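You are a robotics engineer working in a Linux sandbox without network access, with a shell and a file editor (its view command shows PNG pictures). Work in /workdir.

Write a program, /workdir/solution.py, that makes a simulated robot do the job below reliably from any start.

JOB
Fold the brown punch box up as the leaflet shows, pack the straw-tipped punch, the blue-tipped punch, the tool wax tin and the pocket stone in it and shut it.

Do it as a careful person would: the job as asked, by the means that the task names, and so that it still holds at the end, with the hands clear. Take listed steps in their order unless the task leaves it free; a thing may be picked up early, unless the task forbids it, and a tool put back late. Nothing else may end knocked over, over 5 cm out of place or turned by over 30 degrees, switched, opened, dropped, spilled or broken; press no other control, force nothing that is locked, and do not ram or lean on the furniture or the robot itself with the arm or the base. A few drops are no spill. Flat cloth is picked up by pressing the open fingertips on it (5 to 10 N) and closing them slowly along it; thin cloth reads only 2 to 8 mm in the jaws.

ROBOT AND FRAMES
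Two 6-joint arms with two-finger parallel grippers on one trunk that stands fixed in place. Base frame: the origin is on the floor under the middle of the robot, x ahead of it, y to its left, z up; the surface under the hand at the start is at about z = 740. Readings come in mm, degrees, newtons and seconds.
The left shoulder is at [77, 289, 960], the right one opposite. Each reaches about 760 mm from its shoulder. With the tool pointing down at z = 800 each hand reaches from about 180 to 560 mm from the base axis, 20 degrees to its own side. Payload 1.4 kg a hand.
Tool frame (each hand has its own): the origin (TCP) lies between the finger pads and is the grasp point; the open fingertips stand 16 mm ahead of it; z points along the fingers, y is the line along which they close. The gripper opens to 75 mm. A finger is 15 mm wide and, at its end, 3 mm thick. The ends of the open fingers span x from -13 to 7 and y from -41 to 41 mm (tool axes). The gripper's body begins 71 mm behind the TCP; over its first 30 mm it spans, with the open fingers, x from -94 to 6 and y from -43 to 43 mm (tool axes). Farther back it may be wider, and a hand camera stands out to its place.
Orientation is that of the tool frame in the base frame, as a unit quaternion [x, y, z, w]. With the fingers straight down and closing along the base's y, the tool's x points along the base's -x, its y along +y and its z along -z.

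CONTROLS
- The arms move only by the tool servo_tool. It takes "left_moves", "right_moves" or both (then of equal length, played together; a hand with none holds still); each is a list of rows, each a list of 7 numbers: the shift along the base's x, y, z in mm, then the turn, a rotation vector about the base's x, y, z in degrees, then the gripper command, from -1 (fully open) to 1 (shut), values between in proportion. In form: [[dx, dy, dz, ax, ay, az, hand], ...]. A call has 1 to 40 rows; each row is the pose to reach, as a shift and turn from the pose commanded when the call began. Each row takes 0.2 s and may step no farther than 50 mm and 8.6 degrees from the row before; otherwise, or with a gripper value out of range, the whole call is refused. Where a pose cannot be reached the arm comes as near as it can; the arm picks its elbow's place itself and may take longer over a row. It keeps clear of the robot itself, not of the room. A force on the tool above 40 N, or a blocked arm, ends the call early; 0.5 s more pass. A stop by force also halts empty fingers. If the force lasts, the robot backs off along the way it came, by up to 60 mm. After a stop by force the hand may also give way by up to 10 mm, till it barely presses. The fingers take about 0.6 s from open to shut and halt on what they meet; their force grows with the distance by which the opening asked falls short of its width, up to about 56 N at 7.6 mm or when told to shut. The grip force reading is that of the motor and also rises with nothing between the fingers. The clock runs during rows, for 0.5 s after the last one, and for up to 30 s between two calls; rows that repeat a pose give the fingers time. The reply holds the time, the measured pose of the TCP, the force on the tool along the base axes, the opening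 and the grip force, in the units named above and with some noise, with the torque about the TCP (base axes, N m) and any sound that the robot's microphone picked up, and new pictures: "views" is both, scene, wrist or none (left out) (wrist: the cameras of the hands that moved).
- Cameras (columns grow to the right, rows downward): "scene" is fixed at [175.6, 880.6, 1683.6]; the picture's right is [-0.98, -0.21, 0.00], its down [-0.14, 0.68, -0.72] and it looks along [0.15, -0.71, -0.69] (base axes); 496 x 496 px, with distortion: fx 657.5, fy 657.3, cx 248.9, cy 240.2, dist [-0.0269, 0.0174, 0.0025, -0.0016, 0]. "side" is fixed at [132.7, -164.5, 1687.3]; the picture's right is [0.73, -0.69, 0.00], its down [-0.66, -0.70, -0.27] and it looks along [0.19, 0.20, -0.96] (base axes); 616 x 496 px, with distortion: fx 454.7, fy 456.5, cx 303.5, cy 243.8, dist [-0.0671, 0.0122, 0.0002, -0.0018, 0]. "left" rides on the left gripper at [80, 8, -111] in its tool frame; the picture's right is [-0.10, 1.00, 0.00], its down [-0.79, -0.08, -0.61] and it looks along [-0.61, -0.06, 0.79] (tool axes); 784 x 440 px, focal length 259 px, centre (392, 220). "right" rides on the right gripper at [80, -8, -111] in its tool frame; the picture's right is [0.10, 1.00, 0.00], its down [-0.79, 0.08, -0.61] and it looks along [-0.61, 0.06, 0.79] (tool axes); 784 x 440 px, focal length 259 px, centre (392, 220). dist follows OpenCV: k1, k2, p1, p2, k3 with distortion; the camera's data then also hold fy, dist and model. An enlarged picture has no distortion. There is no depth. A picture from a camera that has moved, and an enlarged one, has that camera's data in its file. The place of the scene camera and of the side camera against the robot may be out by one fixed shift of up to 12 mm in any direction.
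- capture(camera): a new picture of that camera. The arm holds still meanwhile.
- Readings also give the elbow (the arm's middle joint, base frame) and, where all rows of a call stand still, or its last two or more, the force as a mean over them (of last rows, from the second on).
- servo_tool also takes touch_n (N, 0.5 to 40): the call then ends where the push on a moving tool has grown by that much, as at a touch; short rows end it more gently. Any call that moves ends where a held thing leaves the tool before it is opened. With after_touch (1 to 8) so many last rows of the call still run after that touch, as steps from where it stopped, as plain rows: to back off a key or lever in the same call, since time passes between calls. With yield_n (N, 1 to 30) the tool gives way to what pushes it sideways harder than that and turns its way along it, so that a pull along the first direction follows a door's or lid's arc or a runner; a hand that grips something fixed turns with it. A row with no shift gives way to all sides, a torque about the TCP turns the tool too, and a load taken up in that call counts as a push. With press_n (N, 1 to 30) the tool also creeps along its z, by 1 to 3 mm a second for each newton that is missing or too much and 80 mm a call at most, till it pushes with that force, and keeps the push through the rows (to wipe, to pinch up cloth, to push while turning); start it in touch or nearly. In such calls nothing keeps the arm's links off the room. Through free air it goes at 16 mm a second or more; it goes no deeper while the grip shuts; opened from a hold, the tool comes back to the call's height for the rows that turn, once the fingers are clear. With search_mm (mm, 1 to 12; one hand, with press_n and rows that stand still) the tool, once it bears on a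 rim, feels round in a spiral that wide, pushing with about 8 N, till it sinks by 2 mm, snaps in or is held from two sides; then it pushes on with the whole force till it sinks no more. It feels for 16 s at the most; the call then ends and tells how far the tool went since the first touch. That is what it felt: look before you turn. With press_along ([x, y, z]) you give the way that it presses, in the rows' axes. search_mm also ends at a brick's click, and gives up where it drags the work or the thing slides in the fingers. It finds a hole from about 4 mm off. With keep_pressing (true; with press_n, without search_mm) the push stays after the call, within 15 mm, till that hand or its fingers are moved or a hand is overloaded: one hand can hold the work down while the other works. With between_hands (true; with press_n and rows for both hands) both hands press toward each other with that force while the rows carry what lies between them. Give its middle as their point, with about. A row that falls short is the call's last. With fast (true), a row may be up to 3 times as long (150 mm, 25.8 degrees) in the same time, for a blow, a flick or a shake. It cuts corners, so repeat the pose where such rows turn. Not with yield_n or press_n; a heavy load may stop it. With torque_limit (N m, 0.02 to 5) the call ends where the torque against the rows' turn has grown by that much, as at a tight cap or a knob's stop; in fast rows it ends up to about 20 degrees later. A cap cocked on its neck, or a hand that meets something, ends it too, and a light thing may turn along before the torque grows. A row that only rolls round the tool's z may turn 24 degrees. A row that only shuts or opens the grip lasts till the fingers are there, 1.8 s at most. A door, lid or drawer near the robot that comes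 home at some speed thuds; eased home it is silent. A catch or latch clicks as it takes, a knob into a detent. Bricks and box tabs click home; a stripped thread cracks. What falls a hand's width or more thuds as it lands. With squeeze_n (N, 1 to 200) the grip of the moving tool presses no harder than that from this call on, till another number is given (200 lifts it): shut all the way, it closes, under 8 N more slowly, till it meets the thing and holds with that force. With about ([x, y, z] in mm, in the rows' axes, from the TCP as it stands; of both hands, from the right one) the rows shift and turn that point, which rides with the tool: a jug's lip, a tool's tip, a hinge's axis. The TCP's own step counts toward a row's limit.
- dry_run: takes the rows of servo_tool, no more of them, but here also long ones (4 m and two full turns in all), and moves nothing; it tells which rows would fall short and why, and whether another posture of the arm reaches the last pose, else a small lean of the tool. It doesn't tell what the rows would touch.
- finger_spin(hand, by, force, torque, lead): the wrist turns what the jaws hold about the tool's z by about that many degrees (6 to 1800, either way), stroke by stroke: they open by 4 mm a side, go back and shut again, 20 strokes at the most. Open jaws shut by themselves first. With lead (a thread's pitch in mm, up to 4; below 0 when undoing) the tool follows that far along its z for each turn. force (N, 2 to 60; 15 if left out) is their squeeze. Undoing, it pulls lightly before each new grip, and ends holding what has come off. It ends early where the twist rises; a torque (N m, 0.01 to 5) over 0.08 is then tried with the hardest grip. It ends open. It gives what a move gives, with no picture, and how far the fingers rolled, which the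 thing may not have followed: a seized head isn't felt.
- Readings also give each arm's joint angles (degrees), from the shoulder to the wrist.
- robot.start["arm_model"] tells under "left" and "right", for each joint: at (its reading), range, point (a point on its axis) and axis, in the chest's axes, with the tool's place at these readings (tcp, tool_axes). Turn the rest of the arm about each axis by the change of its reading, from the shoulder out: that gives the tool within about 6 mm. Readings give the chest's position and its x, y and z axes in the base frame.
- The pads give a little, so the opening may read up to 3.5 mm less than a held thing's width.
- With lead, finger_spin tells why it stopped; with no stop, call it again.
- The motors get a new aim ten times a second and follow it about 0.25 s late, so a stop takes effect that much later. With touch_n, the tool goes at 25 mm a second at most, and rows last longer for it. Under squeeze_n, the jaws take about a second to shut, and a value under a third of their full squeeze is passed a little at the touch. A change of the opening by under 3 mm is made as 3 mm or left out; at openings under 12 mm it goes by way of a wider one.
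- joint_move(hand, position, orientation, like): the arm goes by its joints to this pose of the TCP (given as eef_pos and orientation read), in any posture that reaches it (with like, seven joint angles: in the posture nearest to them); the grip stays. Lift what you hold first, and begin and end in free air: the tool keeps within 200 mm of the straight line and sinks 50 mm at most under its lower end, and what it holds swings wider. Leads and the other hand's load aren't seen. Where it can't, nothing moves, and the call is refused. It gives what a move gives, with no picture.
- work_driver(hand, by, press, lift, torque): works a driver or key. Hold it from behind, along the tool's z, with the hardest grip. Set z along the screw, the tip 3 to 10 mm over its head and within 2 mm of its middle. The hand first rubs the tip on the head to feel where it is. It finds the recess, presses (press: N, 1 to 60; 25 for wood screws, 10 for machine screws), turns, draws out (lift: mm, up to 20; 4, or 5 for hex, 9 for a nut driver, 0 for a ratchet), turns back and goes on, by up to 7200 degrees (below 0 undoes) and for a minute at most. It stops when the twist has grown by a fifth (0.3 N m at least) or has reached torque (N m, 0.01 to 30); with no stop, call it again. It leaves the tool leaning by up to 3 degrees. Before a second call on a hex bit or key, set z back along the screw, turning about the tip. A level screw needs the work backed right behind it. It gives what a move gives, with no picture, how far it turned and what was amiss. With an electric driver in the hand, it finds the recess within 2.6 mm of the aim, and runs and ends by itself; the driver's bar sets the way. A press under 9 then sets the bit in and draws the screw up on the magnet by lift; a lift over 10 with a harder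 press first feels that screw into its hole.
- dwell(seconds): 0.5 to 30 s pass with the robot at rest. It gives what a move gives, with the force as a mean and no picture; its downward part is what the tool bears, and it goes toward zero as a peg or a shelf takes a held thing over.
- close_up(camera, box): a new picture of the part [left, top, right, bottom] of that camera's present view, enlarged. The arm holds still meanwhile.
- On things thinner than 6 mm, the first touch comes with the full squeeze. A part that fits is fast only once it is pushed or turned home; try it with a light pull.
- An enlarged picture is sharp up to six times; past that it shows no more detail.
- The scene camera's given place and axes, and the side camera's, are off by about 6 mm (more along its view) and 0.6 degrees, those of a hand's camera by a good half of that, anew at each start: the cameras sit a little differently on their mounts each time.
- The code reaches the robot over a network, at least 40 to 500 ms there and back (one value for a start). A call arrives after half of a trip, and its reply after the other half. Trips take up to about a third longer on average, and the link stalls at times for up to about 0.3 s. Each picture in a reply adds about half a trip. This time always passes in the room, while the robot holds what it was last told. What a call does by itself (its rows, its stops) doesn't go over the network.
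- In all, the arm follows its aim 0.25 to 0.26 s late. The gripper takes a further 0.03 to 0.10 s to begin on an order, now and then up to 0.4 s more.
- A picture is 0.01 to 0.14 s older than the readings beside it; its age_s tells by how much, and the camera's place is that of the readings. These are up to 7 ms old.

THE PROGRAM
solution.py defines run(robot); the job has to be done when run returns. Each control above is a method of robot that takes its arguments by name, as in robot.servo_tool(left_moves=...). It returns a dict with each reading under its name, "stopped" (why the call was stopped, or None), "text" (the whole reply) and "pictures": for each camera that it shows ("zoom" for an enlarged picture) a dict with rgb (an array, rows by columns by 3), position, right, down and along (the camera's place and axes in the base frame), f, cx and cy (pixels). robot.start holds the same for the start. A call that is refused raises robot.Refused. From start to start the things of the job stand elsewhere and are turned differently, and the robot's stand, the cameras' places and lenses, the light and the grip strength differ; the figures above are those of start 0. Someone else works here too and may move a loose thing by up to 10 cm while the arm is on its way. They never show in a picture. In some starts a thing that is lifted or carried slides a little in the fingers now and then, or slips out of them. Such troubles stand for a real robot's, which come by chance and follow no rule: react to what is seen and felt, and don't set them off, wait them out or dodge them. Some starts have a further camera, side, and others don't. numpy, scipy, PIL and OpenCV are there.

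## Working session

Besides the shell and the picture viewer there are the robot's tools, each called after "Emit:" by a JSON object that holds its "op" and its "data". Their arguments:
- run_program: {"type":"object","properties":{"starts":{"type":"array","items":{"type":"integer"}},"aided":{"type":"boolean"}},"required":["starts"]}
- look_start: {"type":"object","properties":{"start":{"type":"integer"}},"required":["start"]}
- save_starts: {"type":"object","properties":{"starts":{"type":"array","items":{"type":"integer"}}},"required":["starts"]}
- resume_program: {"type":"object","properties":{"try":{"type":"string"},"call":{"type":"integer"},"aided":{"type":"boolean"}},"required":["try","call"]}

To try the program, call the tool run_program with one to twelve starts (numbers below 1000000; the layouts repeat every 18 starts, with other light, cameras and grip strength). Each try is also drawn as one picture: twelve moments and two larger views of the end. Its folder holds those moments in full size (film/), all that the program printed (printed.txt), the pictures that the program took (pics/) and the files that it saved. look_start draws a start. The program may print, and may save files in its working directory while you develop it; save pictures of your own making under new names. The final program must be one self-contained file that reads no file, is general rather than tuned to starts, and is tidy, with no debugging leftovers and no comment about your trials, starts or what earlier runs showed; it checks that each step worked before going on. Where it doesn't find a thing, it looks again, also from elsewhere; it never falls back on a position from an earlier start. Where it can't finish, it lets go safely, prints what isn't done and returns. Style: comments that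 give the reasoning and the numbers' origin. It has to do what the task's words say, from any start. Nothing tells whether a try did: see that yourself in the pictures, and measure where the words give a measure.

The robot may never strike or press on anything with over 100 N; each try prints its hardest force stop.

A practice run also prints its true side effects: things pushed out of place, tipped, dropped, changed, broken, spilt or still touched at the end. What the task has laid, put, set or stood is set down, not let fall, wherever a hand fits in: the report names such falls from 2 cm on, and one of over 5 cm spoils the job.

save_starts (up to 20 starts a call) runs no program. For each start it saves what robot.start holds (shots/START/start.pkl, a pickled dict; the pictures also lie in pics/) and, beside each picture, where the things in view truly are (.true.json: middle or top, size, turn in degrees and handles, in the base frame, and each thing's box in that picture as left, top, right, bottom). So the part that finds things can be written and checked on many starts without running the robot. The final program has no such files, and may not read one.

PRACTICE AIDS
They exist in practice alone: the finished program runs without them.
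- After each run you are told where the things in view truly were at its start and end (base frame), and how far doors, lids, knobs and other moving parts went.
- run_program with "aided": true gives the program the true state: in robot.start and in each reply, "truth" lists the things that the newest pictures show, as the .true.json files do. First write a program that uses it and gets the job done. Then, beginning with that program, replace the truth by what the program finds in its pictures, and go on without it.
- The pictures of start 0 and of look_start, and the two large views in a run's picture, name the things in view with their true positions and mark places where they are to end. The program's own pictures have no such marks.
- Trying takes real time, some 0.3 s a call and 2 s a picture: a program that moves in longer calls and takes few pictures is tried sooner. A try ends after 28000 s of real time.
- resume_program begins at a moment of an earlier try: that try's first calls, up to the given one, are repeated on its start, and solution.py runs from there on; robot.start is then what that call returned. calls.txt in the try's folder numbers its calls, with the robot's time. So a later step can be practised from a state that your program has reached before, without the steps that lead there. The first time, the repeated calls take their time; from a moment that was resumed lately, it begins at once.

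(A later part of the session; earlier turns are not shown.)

```bash
cd /workdir; cat src/a_geom.py src/b_box.py
```

```text
import re
from contextlib import suppress
from functools import partial
from itertools import product

import cv2
import numpy as np
from scipy.linalg import block_diag
from scipy.spatial.transform import Rotation

# ----------------------------------------------------------------------------------------------
# Geometry. Lengths are in mm, angles in degrees, forces in N. Positions are in the base frame,
# except that heights count from the table top.
# ----------------------------------------------------------------------------------------------
X, Y, UP = np.eye(3)
ZERO = np.zeros(3)
TABLE_TOP = 740.0 * UP
HANDS = ("left", "right")
OTHER = {"left": "right", "right": "left"}
OWN_SIDE = {"left": Y, "right": -Y}


class Trouble(Exception):
    """A step did not go as planned; the caller frees the hands, looks and tries again."""


def vec(x, y, z=0.0):
    return np.array([x, y, z], float)


def unit(v):
    return v / np.maximum(np.linalg.norm(v, axis=-1, keepdims=True), 1e-9)


def wrap(angle, period=360):
    return (angle + period / 2) % period - period / 2


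def heading(v):
    return np.degrees(np.arctan2(v[1], v[0]))


def arc(start, angle, toward=UP):
    """The direction that lies `angle` from `start` on the way to the perpendicular `toward`."""
    return start * np.cos(np.radians(angle)) + toward * np.sin(np.radians(angle))


def bearing(angle):
    return arc(X, angle, Y)


def at_height(p, z):
    return vec(p[0], p[1], z)


def crossing(v):
    """The matrix that takes the cross product of v with what it is applied to."""
    return np.array([[0, -v[2], v[1]], [v[2], 0, -v[0]], [-v[1], v[0], 0]])


def turn(v):
    """Rotation matrix of a rotation vector given in degrees."""
    angle = np.sqrt(v @ v)
    if angle < 1e-9:
        return np.eye(3)
    k = crossing(v) / angle
    return np.eye(3) + np.sin(np.radians(angle)) * k + (1 - np.cos(np.radians(angle))) * k @ k


def turn_of(R):
    return Rotation.from_matrix(R).as_rotvec(degrees=True)


def attitude(yaw=0.0, lean=0.0, toward=Y):
    """Tool axes with the fingers down, turned by `yaw`, and the wrist leaning `toward` a level
    direction. At yaw 0 the jaws close along y and the camera is on the robot's side."""
    return turn(np.cross(UP, toward) * lean) @ turn(UP * yaw) @ np.diag([-1.0, 1.0, -1.0])


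def facing(out, lean=0.0):
    """The attitude whose jaws close along `out`, with the wrist leaning that way."""
    return attitude(wrap(heading(out) - 90, 180), lean, out)


from a_geom import *
# ----------------------------------------------------------------------------------------------
# The box. Flat coordinates (u, v) start in the middle of the base, u toward the lid and v to the
# left; w is the distance from the card's middle plane toward the inside. The outlines were
# measured in enlarged pictures of the flat blank.
# ----------------------------------------------------------------------------------------------
CARD = 3.0
WALL = 48.0


def mirrored(points):
    return [(u, -v) for u, v in points]


def both_halves(points):
    return points + mirrored(points[::-1])


def blank_panels():
    """name: (parent, a point of the crease, direction from the crease into the panel, outline).
    Each outline begins and ends on the panel's own crease."""
    panels = {
        "base": (None, (0, 0), (1, 0), both_halves([(-64, 76.5), (64.3, 76.5)])),
        "front wall": ("base", (-64, 0), (-1, 0), both_halves([(-64, 76.4), (-69, 77.6), (-109.1, 77.6)])),
        "wall top": ("front wall", (-109.1, 0), (-1, 0), both_halves([(-109.1, 73.5), (-115.8, 73.5)])),
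        "inner wall": ("wall top", (-115.8, 0), (-1, 0), both_halves(
            [(-115.8, 73.5), (-157, 70.4), (-157, 59.4), (-160, 57.7), (-160, 26.4), (-157, 24.7)])),
        "back wall": ("base", (64.3, 0), (1, 0), both_halves([(64.3, 76.3), (109.4, 76.3)])),
        "lid": ("back wall", (109.4, 0), (1, 0), both_halves([(109.4, 72.3), (227.9, 72.3)])),
        "flap": ("lid", (227.9, 0), (1, 0), both_halves([(227.9, 67), (264, 55.5)])),
    }
    side = [(-60.5, 76.5), (-60.5, 120.9), (61, 120.9), (61, 76.5)]
    front_ear = [(-60.5, 79.4), (-117.8, 79.4), (-117.8, 109), (-98, 119.2), (-60.5, 119.2)]
    back_ear = [(61, 79.4), (113.6, 79.4), (113.6, 109.3), (94.5, 119.2), (61, 119.2)]
    wing = [(116, 72.3), (117.5, 79), (122.5, 86.5), (131, 94), (143, 101.5), (156.5, 108.4),
            (207, 108.4), (220.5, 72.3)]
    for name, sign, flip in (("left", 1, list), ("right", -1, mirrored)):
        panels[name + " side"] = ("base", (0, sign * 76.5), (0, sign), flip(side))
        panels[name + " front ear"] = (name + " side", (-60.5, sign * 99), (-1, 0), flip(front_ear))
        panels[name + " back ear"] = (name + " side", (61, sign * 99), (1, 0), flip(back_ear))
        panels[name + " wing"] = ("lid", (170, sign * 71.8), (0, sign), flip(wing))
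    return panels


PANELS = blank_panels()
NAMES = list(PANELS)
SLOTS = [[(-58.7, a), (-54, a), (-54, b), (-58.7, b)] for a, b in ((23.5, 60.2), (-60.2, -23.5))]
# The creases that are fixed once the tabs sit in their slots.
LOCKED = {"front wall": 89.5, "wall top": 84, "inner wall": 95, "left side": 90, "right side": 90,
          "left front ear": 90, "right front ear": 90}


def lineage(name):
    return [] if name is None else [name] + lineage(PANELS[name][0])


# CARRIES[i, j]: panel i moves when the crease of panel j is bent.
CARRIES = np.array([[other in lineage(name) for other in NAMES] for name in NAMES])
RASTER_ORIGIN = np.array([170.0, 130.0])


def panel_raster():
    """The panel's number at each point of the flat blank (2 px a mm), and -1 off the card."""
    raster = np.full((520, 880), -1, np.int16)
    for k, name in enumerate(NAMES):
        corners = (np.array(PANELS[name][3]) + RASTER_ORIGIN) * 2
        cv2.fillPoly(raster, [np.round(corners).astype(np.int32)], k)
    return raster


RASTER = panel_raster()


def panel_under(uv):
    px = np.clip(np.round((uv + RASTER_ORIGIN) * 2), 0, [879, 519]).astype(int)
    return RASTER[px[..., 1], px[..., 0]]


def edge_points(spacing=3.5):
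    """Points along every panel's edges: panel, place, outward direction, and whether the edge is
    a cut, which shows the dark flutes, or a crease."""
    rows = []
    outlines = [(k, PANELS[name][3], 1) for k, name in enumerate(NAMES)] + [(0, slot, -1) for slot in SLOTS]
    for k, outline, sign in outlines:
        corners = np.array(outline, float)
        sign *= np.sign(cv2.contourArea(corners.astype(np.float32), oriented=True))
        for a, b in zip(corners, np.roll(corners, -1, 0)):
            length = np.linalg.norm(b - a)
            if length < 7:
                continue
            along = (b - a) / length
            out = sign * np.array([along[1], -along[0]])
            for s in np.linspace(3, length - 3, max(1, int(length / spacing) - 1)):
                p = a + along * s
                rows.append((k, *p, 0, *out, 0, panel_under(p + out) in (-1, k)))
    rows = np.array(rows, float)
    return rows[:, 0].astype(int), rows[:, 1:4], rows[:, 4:7], rows[:, 7] > 0


EDGE_PANEL, EDGE_PLACE, EDGE_OUT, EDGE_CUT = edge_points()


class Box:
    """Where the box lies and how far each crease is bent (0 is flat, 90 is folded)."""

    def __init__(self, centre=ZERO, yaw=0.0, angles=None):
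        self.centre = at_height(centre, CARD / 2)
        self.yaw = yaw
        self.angles = dict(angles or dict.fromkeys(NAMES, 0.0))

    def bent(self, angles):
        return Box(self.centre, self.yaw, {**self.angles, **angles})

    def frame(self, name):
        parent, crease, into, _ = PANELS[name]
        if parent is None:
            return turn(UP * self.yaw), self.centre
        R, t = self.frame(parent)
        bend = turn(vec(into[1], -into[0]) * self.angles[name])
        return R @ bend, t + R @ (vec(*crease) - bend @ vec(*crease))

    def frames(self):
        R, t = zip(*map(self.frame, NAMES))
        return np.array(R), np.array(t)

    def point(self, name, u, v, w=0.0):
        R, t = self.frame(name)
        return R @ vec(u, v, w) + t

    def spot(self, u, v, z=0.0):
        """The point at height z over (u, v) of the base's plane."""
        return at_height(self.point("base", u, v), z)

    def outlines(self):
        return [np.array([vec(*corner) for corner in PANELS[name][3]]) @ R.T + t for name, R, t in zip(NAMES, *self.frames())]

    def placed(self, x, y, yaw):
        return Box(vec(x, y), yaw, self.angles)

    def inward(self, name):
        """The direction in which a push folds this panel further."""
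        return self.frame(name)[0][:, 2]

    def crease(self, name):
        """The middle of a panel's crease, and the way the panel would point if it were flat."""
        parent, crease, into, _ = PANELS[name]
        R, t = self.frame(parent)
        return R @ vec(*crease) + t, R @ vec(*into)

    @property
    def place(self):
        return np.r_[self.centre[:2], self.yaw]

    @property
    def rear(self):
        return bearing(self.yaw)
```

```bash
cd /workdir; cat src/d_rig.py src/e_cal.py
```

```text
from c_view import *
# ----------------------------------------------------------------------------------------------
# The arms. Their joints are soft springs, so a wanted force is asked for by aiming past the
# contact, and the lag that friction causes is added to each joint's aim in advance.
# ----------------------------------------------------------------------------------------------
TIP = vec(0.5, 0, 16)                                    # the fingertips' middle, tool frame
JOINTS = [0, 1, 3, 4, 5, 6]                              # the third of the seven listed is rigid
STIFFNESS = np.array([80, 80, 80, 10, 10, 10.0])         # N m a radian, from pressing on the table
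FRICTION = np.array([0.13, 0.31, 0.2, 0.32, 0.23, 0.2])  # degrees of lag, from moves in free air
GIVE = np.array([0.05, 0.05, 0.1, 0.55, 0.35, 0.5])      # degrees a N m, unseen by the readings
FULL_OPENING = 75.0
# What the calibration finds for each arm: six joint offsets, the shoulder's shift and tilt, and
# the hand camera's shift and turn. The trunk bows forward by a degree under the arms.
USUAL_ERRORS = np.r_[np.zeros(9), 0, -1, 0, np.zeros(6)]
ERROR_SPREAD = np.r_[0.8, 0.8, 0.8, 2.5, 2.5, 2.5, 6, 4, 3, 0.4, 0.5, 0.4, 3, 3, 3, 0.35, 0.35, 0.35]


class Aim:
    """A waypoint: fingertip, tool axes, opening and the force to exert. None keeps a value."""

    def __init__(self, tip=None, axes=None, opening=None, force=None):
        self.tip, self.axes, self.opening, self.force = tip, axes, opening, force

    def after(self, earlier):
        return Aim(*(old if new is None else new for new, old in zip(vars(self).values(), vars(earlier).values())))


class Chain:
    """An arm's joint axes and its tool at the joint angles `zero`."""

    def __init__(self, zero, points, axes, tcp, tool):
        self.zero, self.points, self.axes, self.tcp, self.tool = zero, points, axes, tcp, tool

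    def moved(self, shift, tilt):
        R, shoulder = turn(tilt), self.points[0]
        return Chain(self.zero, (self.points - shoulder) @ R.T + shoulder + shift, self.axes @ R.T,
                     R @ (self.tcp - shoulder) + shoulder + shift, R @ self.tool)

    def at(self, q):
        """TCP, tool axes, Jacobian (mm and radians a radian) and joint places at these angles."""
        R, t, axes, points = np.eye(3), ZERO, [], []
        for axis, point, angle in zip(self.axes, self.points, q - self.zero):
            axes.append(R @ axis)
            points.append(R @ point + t)
            step = turn(axis * angle)
            t, R = t + R @ (point - step @ point), R @ step
        tcp, axes, points = R @ self.tcp + t, np.array(axes), np.array(points)
        return tcp, R @ self.tool, np.vstack([np.cross(axes, tcp - points).T, axes.T]), points

    def solve(self, tcp, R, q):
        """Joint angles near q for this pose, and whether they reach it."""
        weights = np.repeat([1.0, 200.0], 3)
        for _ in range(15):
            here, axes, J, _ = self.at(q)
            miss = np.r_[tcp - here, np.radians(turn_of(R @ axes.T))] * weights
            if abs(miss).max() < 0.05:
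                break
            J = J * weights[:, None]
            step = np.linalg.solve(J.T @ J + 30 * np.eye(6), J.T @ miss)
            q = q + np.degrees(step) * min(1, 0.5 / abs(step).max())
            q[2] = max(q[2], 12)  # the elbow must not flip over
        return q, np.linalg.norm(miss) < 1

    def weight_torques(self, q):
        """N m at each joint from the arm's own weight, with rough masses for its links."""
        tcp, R, J, p = self.at(q)
        centres = np.array([p[0], (p[1] + p[2]) / 2, (p[2] + p[3]) / 2, p[4], p[5], tcp + R @ vec(-42, 0, -95)])
        moments = ((centres - p[:, None]) * np.triu([0, 1.5, 1.0, 0.5, 0.4, 0.6])[..., None]).sum(1)
        return (np.cross(moments, -9.81e-3 * UP) * J[3:].T).sum(1)


class Arm:
    """`told` is the arm as the robot reckons it, `real` as the calibration finds it."""

    def __init__(self, hand, start):
        model = start["arm_model"][hand]
        chest = np.array(start["chest position"]) - TABLE_TOP
        self.hand = hand
        self.limits = np.array(model["range"])[JOINTS].T
        self.told = Chain(np.array(model["at"])[JOINTS], np.array(model["point"])[JOINTS] + chest,
                          unit(np.array(model["axis"])[JOINTS]), np.array(model["tcp"]) + chest,
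                          Rotation.from_matrix(np.array(model["tool_axes"]).T).as_matrix())
        self.sliding = np.zeros(6)
        self.correct(USUAL_ERRORS)
        self.read(start)
        self.commanded, self.asked = self.joints, self.opening
        camera = View(start["pictures"][hand])
        tcp, R = self.told.at(self.joints)[:2]
        self.mount = R.T @ (camera.place - tcp), R.T @ camera.axes
        self.anchor()

    def correct(self, errors):
        self.errors = errors
        self.real = self.told.moved(errors[6:9], errors[9:12])

    def misreading(self, q):
        """True minus read joint angles in free air."""
        return self.errors[:6] + GIVE * self.told.weight_torques(q)

    def read(self, reply):
        R = Rotation.from_quat(reply[self.hand + "_orientation"]).as_matrix()
        self.listed_joints = reply[self.hand + "_joint angles"]
        tcp = np.array(reply[self.hand + "_eef_pos"]) - TABLE_TOP
        self.joints = self.told.solve(tcp, R, np.array(self.listed_joints)[JOINTS])[0]
        self.opening = reply[self.hand + "_opening"]

    @property
    def load(self):
        """N m that the joints exert on whatever holds the hand back from its aim."""
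        return STIFFNESS * np.radians(self.commanded - self.trim - FRICTION * self.sliding - self.joints)

    @property
    def force(self):
        """The force that the fingertips exert. The wrist's joints have the least friction and tell the most."""
        _, R, J, _ = self.real.at(self.true_joints)
        doubt = STIFFNESS * np.radians(FRICTION)
        levers = (J[:3].T + np.cross(J[3:].T, R @ TIP)) / 1000
        return np.linalg.lstsq(levers / doubt[:, None], self.load / doubt, rcond=None)[0]

    @property
    def true_joints(self):
        return self.joints + self.misreading(self.joints) - GIVE * self.load

    @property
    def pose(self):
        tcp, R = self.real.at(self.true_joints)[:2]
        return tcp + R @ TIP, R

    @property
    def tip(self):
        return self.pose[0]

    def camera(self, q):
        """The hand camera's true place and axes at these true joint angles."""
        tcp, R = self.real.at(q)[:2]
        return tcp + R @ (self.mount[0] + self.errors[12:15]), R @ turn(self.errors[15:]) @ self.mount[1]

    def anchor(self):
        """In free air: what the joints now lack of their command is sag, to be made up for from here on."""
        self.trim = np.clip(self.commanded - FRICTION * self.sliding - self.joints, -3, 3)
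        self.planned = self.true_joints
        self.aim = Aim(*self.pose, self.asked, ZERO)

    def azimuth(self, p):
        """The heading of p from the arm's upright first axis. The wrist rolls 118 to each side of it."""
        return heading(p - self.real.points[0])

    def rough_posture(self, tip, yaw):
        """A half stretched arm, turned toward the tip, with the hand pointing down at this yaw."""
        azimuth = self.azimuth(tip)
        return np.array([azimuth * self.told.axes[0, 2], 50, 90, 50, 90, wrap(yaw - azimuth) * np.sign(self.told.axes[5, 2])])

    def posture(self, tip, R, seed):
        """True joint angles for a fingertip pose, or None. A nearly straight elbow and a wrist at
        its stop (87 degrees) both give false forces, so there the hand leans toward the shoulder
        as little as will do. The roll may fall a few degrees short."""
        for _ in range(40):
            q, reached = self.real.solve(tip - R @ TIP, R, seed)
            # The robot keeps the read angles within range, and the stops keep the true ones.
            low, high = np.sort([q, q - self.misreading(q)], 0)
            lacking = max(0.15 * (38 - low[2]), 0.4 * (high[3] - 84)) if reached else 3
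            if lacking < 0:
                beyond = np.maximum(high - self.limits[1] + 3, 0) + np.minimum(low - self.limits[0] - 3, 0)
                return None if beyond[:5].any() or abs(beyond[5]) > 10 else q - beyond
            R = turn(np.cross(bearing(self.azimuth(tip)), UP) * (lacking + 0.15)) @ R
        return None

    def command(self, q, force):
        """The joint angles to ask for so that the arm comes to q and pushes with this force."""
        _, R, J, _ = self.real.at(q)
        torques = J.T @ np.r_[force, np.cross(R @ TIP, force)] / 1000
        return q - self.misreading(q) + np.degrees(torques / STIFFNESS) + GIVE * torques + self.trim


class Rig:
    """Both arms and the cameras."""

    def __init__(self, robot):
        self.robot = robot
        self.arms = {hand: Arm(hand, robot.start) for hand in HANDS}
        self.table_colours = {name: View(p).table for name, p in robot.start["pictures"].items()}
        self.fixed_cameras = [name for name in self.table_colours if name not in HANDS]
        self.clicks = 0

    def call(self, control, **arguments):
        try:
            reply = getattr(self.robot, control)(**arguments)
        except self.robot.Refused as refusal:
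            raise Trouble(f"{control} was refused: {refusal}") from None
        if "left_eef_pos" in reply:
            for arm in self.arms.values():
                arm.read(reply)
        self.clicks += sum(line.count("click") for line in reply["text"].splitlines() if line.startswith("heard"))
        return reply

    def relative_rows(self, hand, commands):
        """The robot's rows for these joint commands and openings."""
        arm = self.arms[hand]
        origin, axes = arm.told.at(arm.commanded)[:2]
        return [np.r_[tcp - origin, turn_of(R @ axes.T), np.clip(1 - 2 * command[6] / FULL_OPENING, -1, 1)].tolist()
                for command in commands for tcp, R in [arm.told.at(command[:6])[:2]]]

    def split(self, steps):
        """A row may step 50 mm and 8.6 degrees, so longer steps are cut up."""
        before, rows = {hand: np.r_[self.arms[hand].commanded, self.arms[hand].asked] for hand in steps[0]}, []
        for step in steps:
            poses = [(self.arms[hand].told.at(before[hand][:6]), self.arms[hand].told.at(step[hand][:6])) for hand in step]
            size = max(max(np.linalg.norm(b[0] - a[0]) / 45, np.linalg.norm(turn_of(b[1] @ a[1].T)) / 8) for a, b in poses)
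            rows += [{hand: before[hand] + (step[hand] - before[hand]) * s for hand in step}
                     for s in np.linspace(0, 1, int(size) + 2)[1:]]
            before = step
        return rows

    def send(self, steps, **options):
        """Plays steps, each of which gives joint commands and an opening for the moving hands."""
        while steps:
            steps = self.split(steps)
            part = steps[:40]
            moves = {hand + "_moves": self.relative_rows(hand, [step[hand] for step in part]) for hand in part[0]}
            reply = self.call("servo_tool", **moves, **options)
            for hand, command in part[-1].items():
                self.arms[hand].commanded, self.arms[hand].asked = command[:6], command[6]
            slip = re.search(r"row (\d+).*left the tool", reply["stopped"] or "")
            shortfall = max(map(float, re.findall(r"short by ([\d.]+) mm", reply["text"])), default=0)
            # After any stop the robot counts from where both hands have got to.
            if slip:
                # Card that shifts between the fingers passes for a slip, so the move goes on.
                held = {hand: np.r_[arm.commanded, arm.asked] for hand, arm in self.arms.items()}
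                steps = [{**held, **step} for step in steps[int(slip[1]):] or steps[-1:]]
                for arm in self.arms.values():
                    arm.commanded = arm.joints
            elif reply["stopped"] or shortfall > 6:
                for hand in HANDS:
                    self.take_stock(hand)
                raise Trouble(reply["stopped"] or "a pose was out of reach")
            else:
                steps = steps[40:]

    def take_stock(self, hand):
        """Rows count from the robot's last aim, which a stop leaves up to 10 mm in doubt. A joint
        move to where the hand already is sets that aim anew."""
        arm = self.arms[hand]
        arm.commanded, arm.sliding = arm.joints, np.zeros(6)
        tcp, R = arm.told.at(arm.joints)[:2]
        with suppress(Trouble):
            self.call("joint_move", hand=hand, position=(tcp + TABLE_TOP).tolist(),
                      orientation=Rotation.from_matrix(R).as_quat().tolist(), like=arm.listed_joints)
        arm.anchor()

    def plan(self, paths, pace):
        """Rows of (joint command, opening) for each hand, and the state that they end in."""
        rows = {hand: [] for hand in paths}
        state = {hand: (self.arms[hand].aim, self.arms[hand].planned, self.arms[hand].sliding) for hand in paths}
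        for i in range(max(map(len, paths.values()))):
            legs = {hand: (state[hand][0], path[min(i, len(path) - 1)].after(state[hand][0]))
                    for hand, path in paths.items()}
            count = int(np.ceil(max(max(np.linalg.norm(b.tip - a.tip) / pace,
                                        np.linalg.norm(turn_of(b.axes @ a.axes.T)) / 7,
                                        np.linalg.norm(b.force - a.force) / 2.5,
                                        abs(b.opening - a.opening) / 25, 1) for a, b in legs.values())))
            for hand, (a, b) in legs.items():
                arm, (_, q, sliding) = self.arms[hand], state[hand]
                for s in np.arange(1, count + 1) / count:
                    R = turn(turn_of(b.axes @ a.axes.T) * s) @ a.axes
                    previous, q = q, arm.posture(a.tip + (b.tip - a.tip) * s, R, q)
                    if q is None:
                        raise Trouble(f"the {hand} hand cannot reach {b.tip.round()}")
                    sliding = np.clip(sliding + (q - previous) / 0.15, -1, 1)
                    command = arm.command(q, a.force + (b.force - a.force) * s) + FRICTION * sliding
                    rows[hand].append(np.r_[command, a.opening + (b.opening - a.opening) * s])
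                state[hand] = b, q, sliding
        return rows, state

    def move(self, paths, pace=30, hold=1):
        """Moves the hands together through their waypoints, at `pace` mm a row."""
        rows, state = self.plan(paths, pace)
        steps = [dict(zip(rows, commands)) for commands in zip(*rows.values())]
        self.send(steps + steps[-1:] * hold)
        for hand in paths:
            self.arms[hand].aim, self.arms[hand].planned, self.arms[hand].sliding = state[hand]

    def go(self, hand, *path, **options):
        self.move({hand: path}, **options)

    def travel(self, goals, height):
        """Takes the hands to their goals by way of `height`, and settles them there."""
        paths = {}
        for hand, goal in goals.items():
            arm = self.arms[hand]
            here, goal = arm.aim, goal.after(arm.aim)
            up, above = (at_height(aim.tip, max(aim.tip[2], height)) for aim in (here, goal))
            if np.linalg.norm((goal.tip - here.tip)[:2]) < 20 and np.linalg.norm(turn_of(goal.axes @ here.axes.T)) < 20:
                up = above = (here.tip + goal.tip) / 2
            middle, roll = (up + above) / 2, turn_of(goal.axes @ here.axes.T)
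            # The short way round can lead through the wrist's stop; the way by its middle cannot.
            halfway = turn(roll / 2) @ here.axes if np.linalg.norm(roll) < 110 else attitude(arm.azimuth(middle))
            # The arm trails its aim and would cut the corner, so it waits a row before it goes down.
            paths[hand] = [Aim(up, force=ZERO), Aim(middle, halfway), Aim(above, goal.axes, goal.opening), Aim(), goal]
        self.move(paths, pace=35)
        self.settle(*goals)

    def settle(self, *hands):
        """In free air: closes the gap between where the fingertips are and where they should be."""
        wanted = {hand: self.arms[hand].aim for hand in hands}
        for attempt in range(3):
            for hand in hands:
                self.arms[hand].anchor()
                if attempt == 0 and abs(self.arms[hand].trim).max() > 2:
                    self.take_stock(hand)
            if attempt == 2 or all(np.linalg.norm(wanted[h].tip - self.arms[h].tip) < 1.5 for h in hands):
                break
            self.move({hand: [wanted[hand]] for hand in hands})

    def jaws(self, hand, opening, squeeze=200, rows=4):
        """Works the fingers alone: on card, closing them during a move can pass for a slip."""
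        arm = self.arms[hand]
        arm.asked = arm.aim.opening = opening
        self.send([{hand: np.r_[arm.commanded, opening]}] * rows, squeeze_n=squeeze)
        return arm.opening

    def view(self, camera, picture=None):
        picture = picture or self.call("capture", camera=camera)["pictures"][camera]
        view = View(picture, self.table_colours[camera])
        if camera in HANDS:
            view.place, view.axes = self.arms[camera].camera(self.arms[camera].true_joints)
        return view


from d_rig import *
# ----------------------------------------------------------------------------------------------
# Calibration. The readings are centimetres off at the fingertips, and the folds need 2 mm. The
# flat blank is a target of known shape: each picture of it tells where the hand camera truly is.
# ----------------------------------------------------------------------------------------------
class Sighting:
    """One picture of the flat blank from a hand camera, and that camera's place against the blank."""

    def __init__(self, arm, view):
        self.arm, self.view, self.joints = arm, view, arm.joints
        self.good = False

    @property
    def true_joints(self):
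        return self.joints + self.arm.misreading(self.joints)

    def measure(self, blank, reach):
        self.view.place, self.view.axes = self.arm.camera(self.true_joints)
        if reach:
            blank = search_box(self.view, blank, NAMES, reach, 6, np.arange(-9, 10, 3))
        fit_box([self.view], blank, (12, 4) if reach else (3, 1), (0, 0), {})
        information = fit_box([self.view], blank, (12, 4), (0, 0), {}, radii=(3, 2, 2))[1]
        count, share = agreement([self.view], blank)
        self.good = count > 80 and share > 0.62
        R = turn(UP * blank.yaw)
        self.place, self.axes = (self.view.place - blank.centre) @ R, R.T @ self.view.axes
        self.covariance = np.linalg.inv(information[:6, :6] + 1e-4 * np.eye(6))

    def mismatch(self, blank):
        """Seen minus reckoned pose of the TCP, its covariance, and its slopes against the arm's
        errors and the blank's place."""
        q, R_blank = self.true_joints, turn(UP * blank.yaw)
        tcp, R, J, points = self.arm.real.at(q)
        place, axes = self.arm.camera(q)
        twist = R_blank @ self.axes @ axes.T
        miss = np.r_[blank.centre + R_blank @ self.place + twist @ (tcp - place) - tcp, turn_of(twist)]

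        def about(point):
            return np.block([[np.eye(3), np.radians(crossing(point - tcp))], [np.zeros((3, 3)), np.eye(3)]])

        arm_slopes = np.hstack([np.vstack([np.radians(J[:3]), J[3:]]), about(points[0]), about(place) @ block_diag(R, R)])
        lever = about(blank.centre)
        covariance = lever @ self.covariance @ lever.T + np.diag(np.repeat([0.7, 0.15], 3) ** 2)
        return miss, covariance, arm_slopes, -lever[:, [0, 1, 5]]


def fit_arms(arms, sightings, blank):
    """Fits both arms' errors and the blank's place to the sightings. Returns the blank and the
    sightings that agree with the fit."""
    usual, sightings = np.tile(USUAL_ERRORS, 2), [s for s in sightings if s.good]
    prior = np.r_[np.tile(ERROR_SPREAD, 2) ** -2, 1e-6, 1e-6, 1e-6]
    for tolerance in (1e4, 300, 50, 15, 15):
        normal, agreeing = np.diag(prior), []
        gradient = prior * np.r_[usual - np.concatenate([arms[hand].errors for hand in HANDS]), ZERO]
        for sighting in sightings:
            miss, covariance, arm_slopes, blank_slopes = sighting.mismatch(blank)
            J = np.hstack([arm_slopes * (sighting.arm.hand == hand) for hand in HANDS] + [blank_slopes])
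            weight = np.linalg.inv(covariance)
            surprise = miss @ weight @ miss
            normal += J.T @ weight @ J / (1 + surprise / tolerance)
            gradient += J.T @ weight @ miss / (1 + surprise / tolerance)
            agreeing += [sighting] * int(surprise < 25)
        step = np.linalg.solve(normal, gradient)
        for hand, change in zip(HANDS, step[:-3].reshape(2, -1)):
            arms[hand].correct(arms[hand].errors + change)
        blank = Box(blank.centre + vec(*step[-3:-1]), blank.yaw + step[-1])
    return blank, agreeing
```

```bash
cd /workdir; cat src/f_things.py src/g_bench.py
```

```text
from e_cal import *
# ----------------------------------------------------------------------------------------------
# The things to pack, in the order of the job. Each is found by a colour of its own (the whole
# thing, or a punch's 25 mm tip) and checked against its outline, with table or card around it.
# ----------------------------------------------------------------------------------------------
class Thing:
    def __init__(self, name, size, colour, berth, tipped=False):
        self.name, self.colour, self.tipped = name, colour, tipped
        self.length, self.width, self.height = size
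        self.berth = berth
        self.centre, self.yaw = ZERO, 0.0
        self.packed = False

    @property
    def round(self):
        return self.length == self.width

    def outline(self, margin=0.0, count=24):
        """Points around the thing at half its height, about its middle; a punch points along x."""
        ring = np.array([bearing(a) for a in np.arange(count) * 360 / count])
        if not self.round:
            ring /= abs(ring).max(1, keepdims=True)
        return ring * vec(self.length / 2 + margin, self.width / 2 + margin)

    def footprint(self, margin=0.0):
        return self.centre + self.outline(margin) @ turn(UP * self.yaw).T

    def pattern(self):
        """(colour, points where it should show) for each part of the thing and its surroundings."""
        inside = np.vstack([self.outline(-3), self.outline(-3) * 0.6])
        if not self.tipped:
            return [(self.colour, inside), ("wood", self.outline(12))]
        tip = np.array([(self.length / 2 - back, y, 0) for back in (8, 12, 16) for y in (-1.5, 1.5)])
        return [(self.colour, tip), ("steel", inside[inside[:, 0] < self.length / 2 - 30]), ("wood", self.outline(12))]


def things_to_pack():
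    """Sizes as measured in the pictures. The berths (u, v) leave room for a finger at each side."""
    return [Thing("straw-tipped punch", (116, 19, 19), "straw", (38, 0), tipped=True),
            Thing("blue-tipped punch", (95, 17, 17), "blue", (14, 0), tipped=True),
            Thing("tool wax tin", (45, 45, 18), "green", (-23, 38)),
            Thing("pocket stone", (60, 22, 16), "red", (-28, -24))]


def colour_map(view, colour):
    red, warm = view.red, view.warm
    mask = {
        "straw": lambda: (warm > 0.3) & (warm > 2.2 * red) & (view.shade > -1.2),
        "blue": lambda: warm < -0.62,
        "green": lambda: (red < -0.25) & (red - warm < 0.12),
        "red": lambda: (red > 0.24) & (warm < 1.4 * red) & (view.shade > -1.5),
        "steel": lambda: (warm < -0.17) & (warm > -0.62),
        "wood": lambda: (abs(warm - 0.08) < 0.28) & (abs(red - 0.05) < 0.15) & (view.shade > -1.3),
    }[colour]().astype(np.uint8)
    # The white lettering on the tin counts as the tin.
    return cv2.morphologyEx(mask, cv2.MORPH_CLOSE, disc(4 if colour == "green" else 1)).astype(np.float32)


def spot_thing(view, thing, floor=0.0):
    """The thing's best place in a view: (merit, centre, yaw). The merit is the match, from 0 to 1,
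    less what is asked of it. Other things in the room match by under 0.6; the nearer to the
    thing's last known place, the less will do."""
    height = floor + thing.height / 2
    plane = np.dstack([*np.meshgrid(np.arange(130, 790, 2.0), np.arange(-560, 520, 2.0)), np.full((540, 330), height)])
    pattern = [(colour_map(view, colour), points) for colour, points in thing.pattern()]
    patches = (lookup(pattern[0][0], view.project(plane)) > 0.5).astype(np.uint8)
    _, _, stats, middles = cv2.connectedComponentsWithStats(patches)
    area = 200 if thing.tipped else thing.length * thing.width
    anchor = pattern[0][1].mean(0)
    guesses = [(plane[0, 0] + vec(*middle * 2) - turn(UP * yaw) @ anchor, yaw, 0)
               for size, middle in zip(stats[1:, 4] * 4, middles[1:]) if 0.2 * area < size < 4 * area
               for yaw in ((0,) if thing.round else range(0, 360, 5))]
    # A punch that lies as expected need not show its tip, which its own shank may hide.
    guesses += [(at_height(thing.centre, height), thing.yaw + swing, 0.55 * thing.tipped) for swing in (-8, -4, 0, 4, 8)]
    shifts = np.array([(x, y, 0) for x in range(-6, 7, 3) for y in range(-6, 7, 3)])
    best = (0.0, None, 0.0)
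    for guess, yaw, granted in guesses:
        centres, R = guess + shifts, turn(UP * yaw)
        own, *rest = (lookup(image, view.project(centres[:, None] + points @ R.T)).mean(1) for image, points in pattern)
        merits = np.maximum(own, granted) * np.prod(rest, 0)
        merits -= np.interp(np.linalg.norm(guess - thing.centre), [20, 40, 120, 200], [0.3, 0.45, 0.5, 0.68])
        if merits.max() > best[0]:
            best = (merits.max(), centres[merits.argmax()], yaw)
    if best[1] is None:
        return best

    # The silhouette's middle and long axis give the exact place.
    merit, centre, yaw = best
    solid = np.max([image for image, _ in pattern[:-1]], 0)
    grid = np.array([(x, y, 0.0) for x in np.arange(-thing.length / 2 - 8, thing.length / 2 + 8.1)
                     for y in np.arange(-thing.width / 2 - 8, thing.width / 2 + 8.1)])
    for _ in range(2):
        R = turn(UP * yaw)
        points = grid[lookup(solid, view.project(centre + grid @ R.T)) > 0.5]
        middle = points.mean(0)
        axis = np.linalg.eigh(np.cov(points[:, :2].T))[1][:, 1]
        if thing.tipped:
            middle[0] = np.percentile(points[:, 0], [0.5, 99.7]).mean()
        centre, yaw = centre + R @ middle, yaw + (0 if thing.round else wrap(heading(axis), 180))
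    return merit, centre, yaw


from f_things import *
# ----------------------------------------------------------------------------------------------
# The bench: looking, and the holds that every fold needs.
# ----------------------------------------------------------------------------------------------
# Places of the box (x, y, yaw). Each is where the hands can lean as that step needs without
# meeting the robot's chest (x under 170) or the leaflet (x over 600).
FOR_SIDES = (330, 0, 0)
FOR_FRONT = (385, -50, 90)
TRAY_ROUTE = [FOR_SIDES, (330, -40, 20), (355, -50, 50), FOR_FRONT]
FOR_BACK = (385, -110, 90)
FOR_WING = {"left": (458, -108, 102), "right": (420, -60, 114)}
FOR_FLAP = (400, -125, 105)
FOR_PACKING = (380, -50, 30)

# Calibration poses of the left hand (x, y, z, yaw, lean), mirrored for the right. They spread
# over the work area and work every joint. The right hand goes through them in another order.
CALIBRATION_POSES = [(330, 130, 110, 0, 0), (420, 20, 90, 0, 35), (340, 220, 70, 0, 50), (400, 30, 110, -70, 15),
                     (360, 230, 110, 55, 10), (330, -10, 120, -30, 10), (450, 230, 80, -20, 10),
                     (380, 130, 70, 0, 52), (300, 140, 70, -50, 25), (450, -30, 80, -40, 30), (400, 250, 130, 0, 30)]
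RIGHT_ORDER = [0, 2, 1, 4, 3, 6, 5, 7, 8, 10, 9]
# From where each hand looks when the usual view does not do: shifts in x, outward and up.
OUTLOOKS = [(0, 0, 0), (70, 60, 30), (-50, 100, 60), (110, -40, 30)]


class Unfinished(Exception):
    """A step has failed for good."""


class Bench:
    def __init__(self, robot):
        self.rig = Rig(robot)
        self.arms = self.rig.arms
        self.things = things_to_pack()
        self.box = Box(vec(400, 0))
        self.unsure = {}
        self.held = set()
        self.off_table = None
        self.squared = False

    def angle(self, name):
        return self.box.angles[name]

    @property
    def locked(self):
        """Each of the two tabs clicks as it takes."""
        return self.rig.clicks >= 2

    @property
    def clearance(self):
        return max(70, max(outline[:, 2].max() for outline in self.box.outlines()) + 35)

    def over(self, hand, tip, axes, opening=0):
        self.rig.travel({hand: Aim(tip, axes, opening)}, self.clearance)

    def watch_aim(self, hand, outlook=OUTLOOKS[0]):
        """Beside and above the box. The hand camera sees from 90 mm behind the tips to 130 ahead."""
        x, outward, up = outlook
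        middle = self.box.spot(25, 0)
        tip = vec(np.clip(middle[0] + x, 330, 455), np.clip(middle[1], -70, 70), max(120, self.clearance) + up)
        return Aim(tip + OWN_SIDE[hand] * (150 + outward), attitude(), FULL_OPENING)

    def stand_by(self, hand, outward=90):
        self.rig.travel({hand: self.watch_aim(hand, (0, outward, 0))}, self.clearance)

    def outlooks(self):
        """Pairs of hand pictures, each from a new place."""
        for outlook in OUTLOOKS:
            try:
                self.rig.travel({hand: self.watch_aim(hand, outlook) for hand in HANDS}, self.clearance)
            except Trouble:
                self.free_hands()
            yield [self.rig.view(hand) for hand in HANDS]

    def measure(self, views, reach=0):
        """Updates the box from these pictures; false if they do not show it near where it was."""
        if self.locked:
            self.box = self.box.bent(LOCKED)
            self.unsure = {name: span for name, span in self.unsure.items() if name not in LOCKED}
        box = locate_box(views, self.box, self.unsure, reach)
        count, share = agreement(views, box)
        if count < 35 * len(views) or share < 0.5:
            return False
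        # One picture leaves some doubt about the creases, which the next pair of them settles.
        self.box, self.unsure = box, self.unsure if len(views) == 1 else {}
        return True

    def look(self):
        for views in self.outlooks():
            if self.measure(views) or self.measure(views, 130):
                return
        raise Unfinished("the box cannot be made out")

    def glance(self, hand):
        """The last look before a touch: someone may have moved the box while the hand was on its way."""
        before = self.box
        if not self.measure([self.rig.view(hand)]) or not self.is_at(before.place, 1.3):
            self.box = before
            raise Trouble("the box is not where it was")

    def expect(self, name, angle, low, high):
        """Notes that a crease is about to be worked: where it should come to rest, and where it might."""
        self.box = self.box.bent({name: angle})
        self.unsure[name] = (low, high)

    def persist(self, what, act, done, tries=4):
        """Does a step until a look shows it done."""
        for attempt in range(tries):
            if done():
                return
            try:
                act(attempt)
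            except Trouble as trouble:
                print(f"{what}: {trouble}; trying again")
                self.free_hands()
            self.look()
        if not done():
            raise Unfinished(what)

    def free_hands(self):
        """Takes off all force, lets go and draws each hand back the way its fingers point."""
        for hand in sorted(HANDS, key=lambda h: -self.arms[h].tip[2]):
            arm = self.arms[hand]
            for _ in range(2):
                try:
                    self.rig.go(hand, Aim(*arm.pose, force=ZERO), pace=15)
                    if hand in self.held:
                        self.rig.jaws(hand, min(FULL_OPENING, arm.opening + 20))
                        self.held.remove(hand)
                    tip, R = arm.pose
                    if tip[2] < self.clearance:
                        self.rig.go(hand, Aim(tip - 50 * R[:, 2] + 10 * UP), pace=15)
                    break
                except Trouble:
                    continue

    # ------------------------------------------------------------------------------------------
    # Calibration
    def find_blank(self):
        """The flat blank, anywhere on the table, in whichever camera shows it best."""
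        pictures = self.rig.robot.start["pictures"]
        views, outlooks = [self.rig.view(name, picture) for name, picture in pictures.items()], self.outlooks()
        while views:
            found = []
            for view in views:
                box = search_box(view, Box(vec(400, 0)), NAMES, 200, 10, np.arange(0, 360, 6))
                box = search_box(view, box, NAMES, 12, 4, np.arange(-6, 7, 2))
                box = fit_box([view], box, (5, 2), (20, 8), {})[0]
                count, share = agreement([view], box)
                found.append((share * (count > 60), box))
            share, box = max(found, key=lambda pair: pair[0])
            if share > 0.7:
                return box
            views = next(outlooks, None)
        raise Unfinished("the flat box cannot be found")

    def calibrate(self):
        for attempt in range(3):
            self.box = self.find_blank()
            shift, sightings = (at_height(self.box.centre, 0) - vec(380, 0)) / 2, []
            for numbers in zip(range(len(RIGHT_ORDER)), RIGHT_ORDER):
                goals = {}
                for hand, number in zip(HANDS, numbers):
                    (x, y, z, yaw, lean), side = CALIBRATION_POSES[number], OWN_SIDE[hand]
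                    tip = np.maximum(vec(x, y * side[1], z) + shift, vec(310, -np.inf))
                    goals[hand] = [Aim(tip, attitude(yaw * side[1], lean, side), FULL_OPENING)]
                try:
                    self.rig.move(goals, hold=2)
                except Trouble:
                    continue
                for hand in HANDS:
                    sightings.append(Sighting(self.arms[hand], self.rig.view(hand)))
                    known = sum(s.good and s.arm.hand == hand for s in sightings)
                    sightings[-1].measure(self.box, 72 if known < 2 else 18)
                self.box = fit_arms(self.arms, sightings, self.box)[0]
            for sighting in sightings:
                sighting.measure(self.box, 0)
            self.box, agreeing = fit_arms(self.arms, sightings, self.box)
            for arm in self.arms.values():
                arm.anchor()
            # A blank that was moved meanwhile leaves many pictures in disagreement.
            if all(sum(s.arm.hand == hand for s in agreeing) >= 8 - attempt for hand in HANDS):
                return [s.view for s in agreeing]
        raise Unfinished("the hands cannot be calibrated on the flat box")

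    # ------------------------------------------------------------------------------------------
    # Holds
    def along_panel(self, hand, place, direction, middle=0):
        """The hand's yaw that lays the fingers' flat on an upright panel that points that way.
        Of the two that do, it is the one nearest the wrist's middle after turning by `middle`."""
        azimuth = self.arms[hand].azimuth(place)
        return azimuth + wrap(direction + middle - azimuth, 180) - middle, azimuth

    def pin(self, hand, u, v, lean, force, pitch=0):
        """Holds the card down with the shut fingertips. The wrist leans to the hand's own side,
        and by `pitch` toward the robot, which lifts the gripper's rail over upright walls."""
        self.over(hand, self.box.spot(u, v, 62), turn(-Y * pitch) @ facing(OWN_SIDE[hand], lean))
        self.glance(hand)
        self.rig.go(hand, Aim(self.box.spot(u, v, 12)), Aim(self.box.spot(u, v, 2.5)), Aim(force=-force * UP), pace=12)

    def unpin(self, hand):
        """A loaded wrist gives; leaning on as the load comes off keeps the tips from dragging."""
        tip, R = self.arms[hand].pose
        leaned = turn(unit(np.cross(R[:, 2], UP)) * 7) @ R
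        self.rig.go(hand, Aim(tip, leaned, force=-6 * UP), Aim(tip + 3 * UP, force=ZERO), Aim(tip - 85 * R[:, 2]), pace=15)

    def pinch(self, hand, place, axes, opening=36, squeeze=40):
        """Takes an upright wall between the fingers. `place` gives the point from the latest box."""
        self.over(hand, place() - 55 * axes[:, 2], axes, opening)
        self.glance(hand)
        self.rig.go(hand, Aim(place() - 40 * axes[:, 2]), Aim(place()), pace=12)
        self.held.add(hand)
        if not 0.3 < self.rig.jaws(hand, 0, squeeze) < 14:
            raise Trouble("the fingers did not close on the card")

    def let_go(self, hand, opening=28):
        arm = self.arms[hand]
        self.rig.go(hand, Aim(force=ZERO))
        self.rig.jaws(hand, opening)
        self.held.discard(hand)
        self.rig.go(hand, Aim(arm.aim.tip - 65 * arm.aim.axes[:, 2]), pace=20)

    def slide(self, hand, *places):
        """Slides the box that the hand holds over the table through these places."""
        arm, start = self.arms[hand], self.box
        path, last = [Aim(force=ZERO)], start.place
        for place in places:
            change = np.r_[place[:2] - last[:2], wrap(place[2] - last[2])]
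            for x, y, yaw in np.linspace(last, last + change, int(abs(change[2]) / 12) + 2)[1:]:
                R = turn(UP * (yaw - start.yaw))
                path.append(Aim(vec(x, y, CARD / 2) + R @ (arm.aim.tip - start.centre), R @ arm.aim.axes))
            last = last + change
        self.box = start.placed(*last)
        self.rig.go(hand, *path, pace=14, hold=2)

    def is_at(self, place, slack=1.0):
        return (abs(wrap(self.box.place - place)) < slack * vec(12, 12, 4)).all()
```

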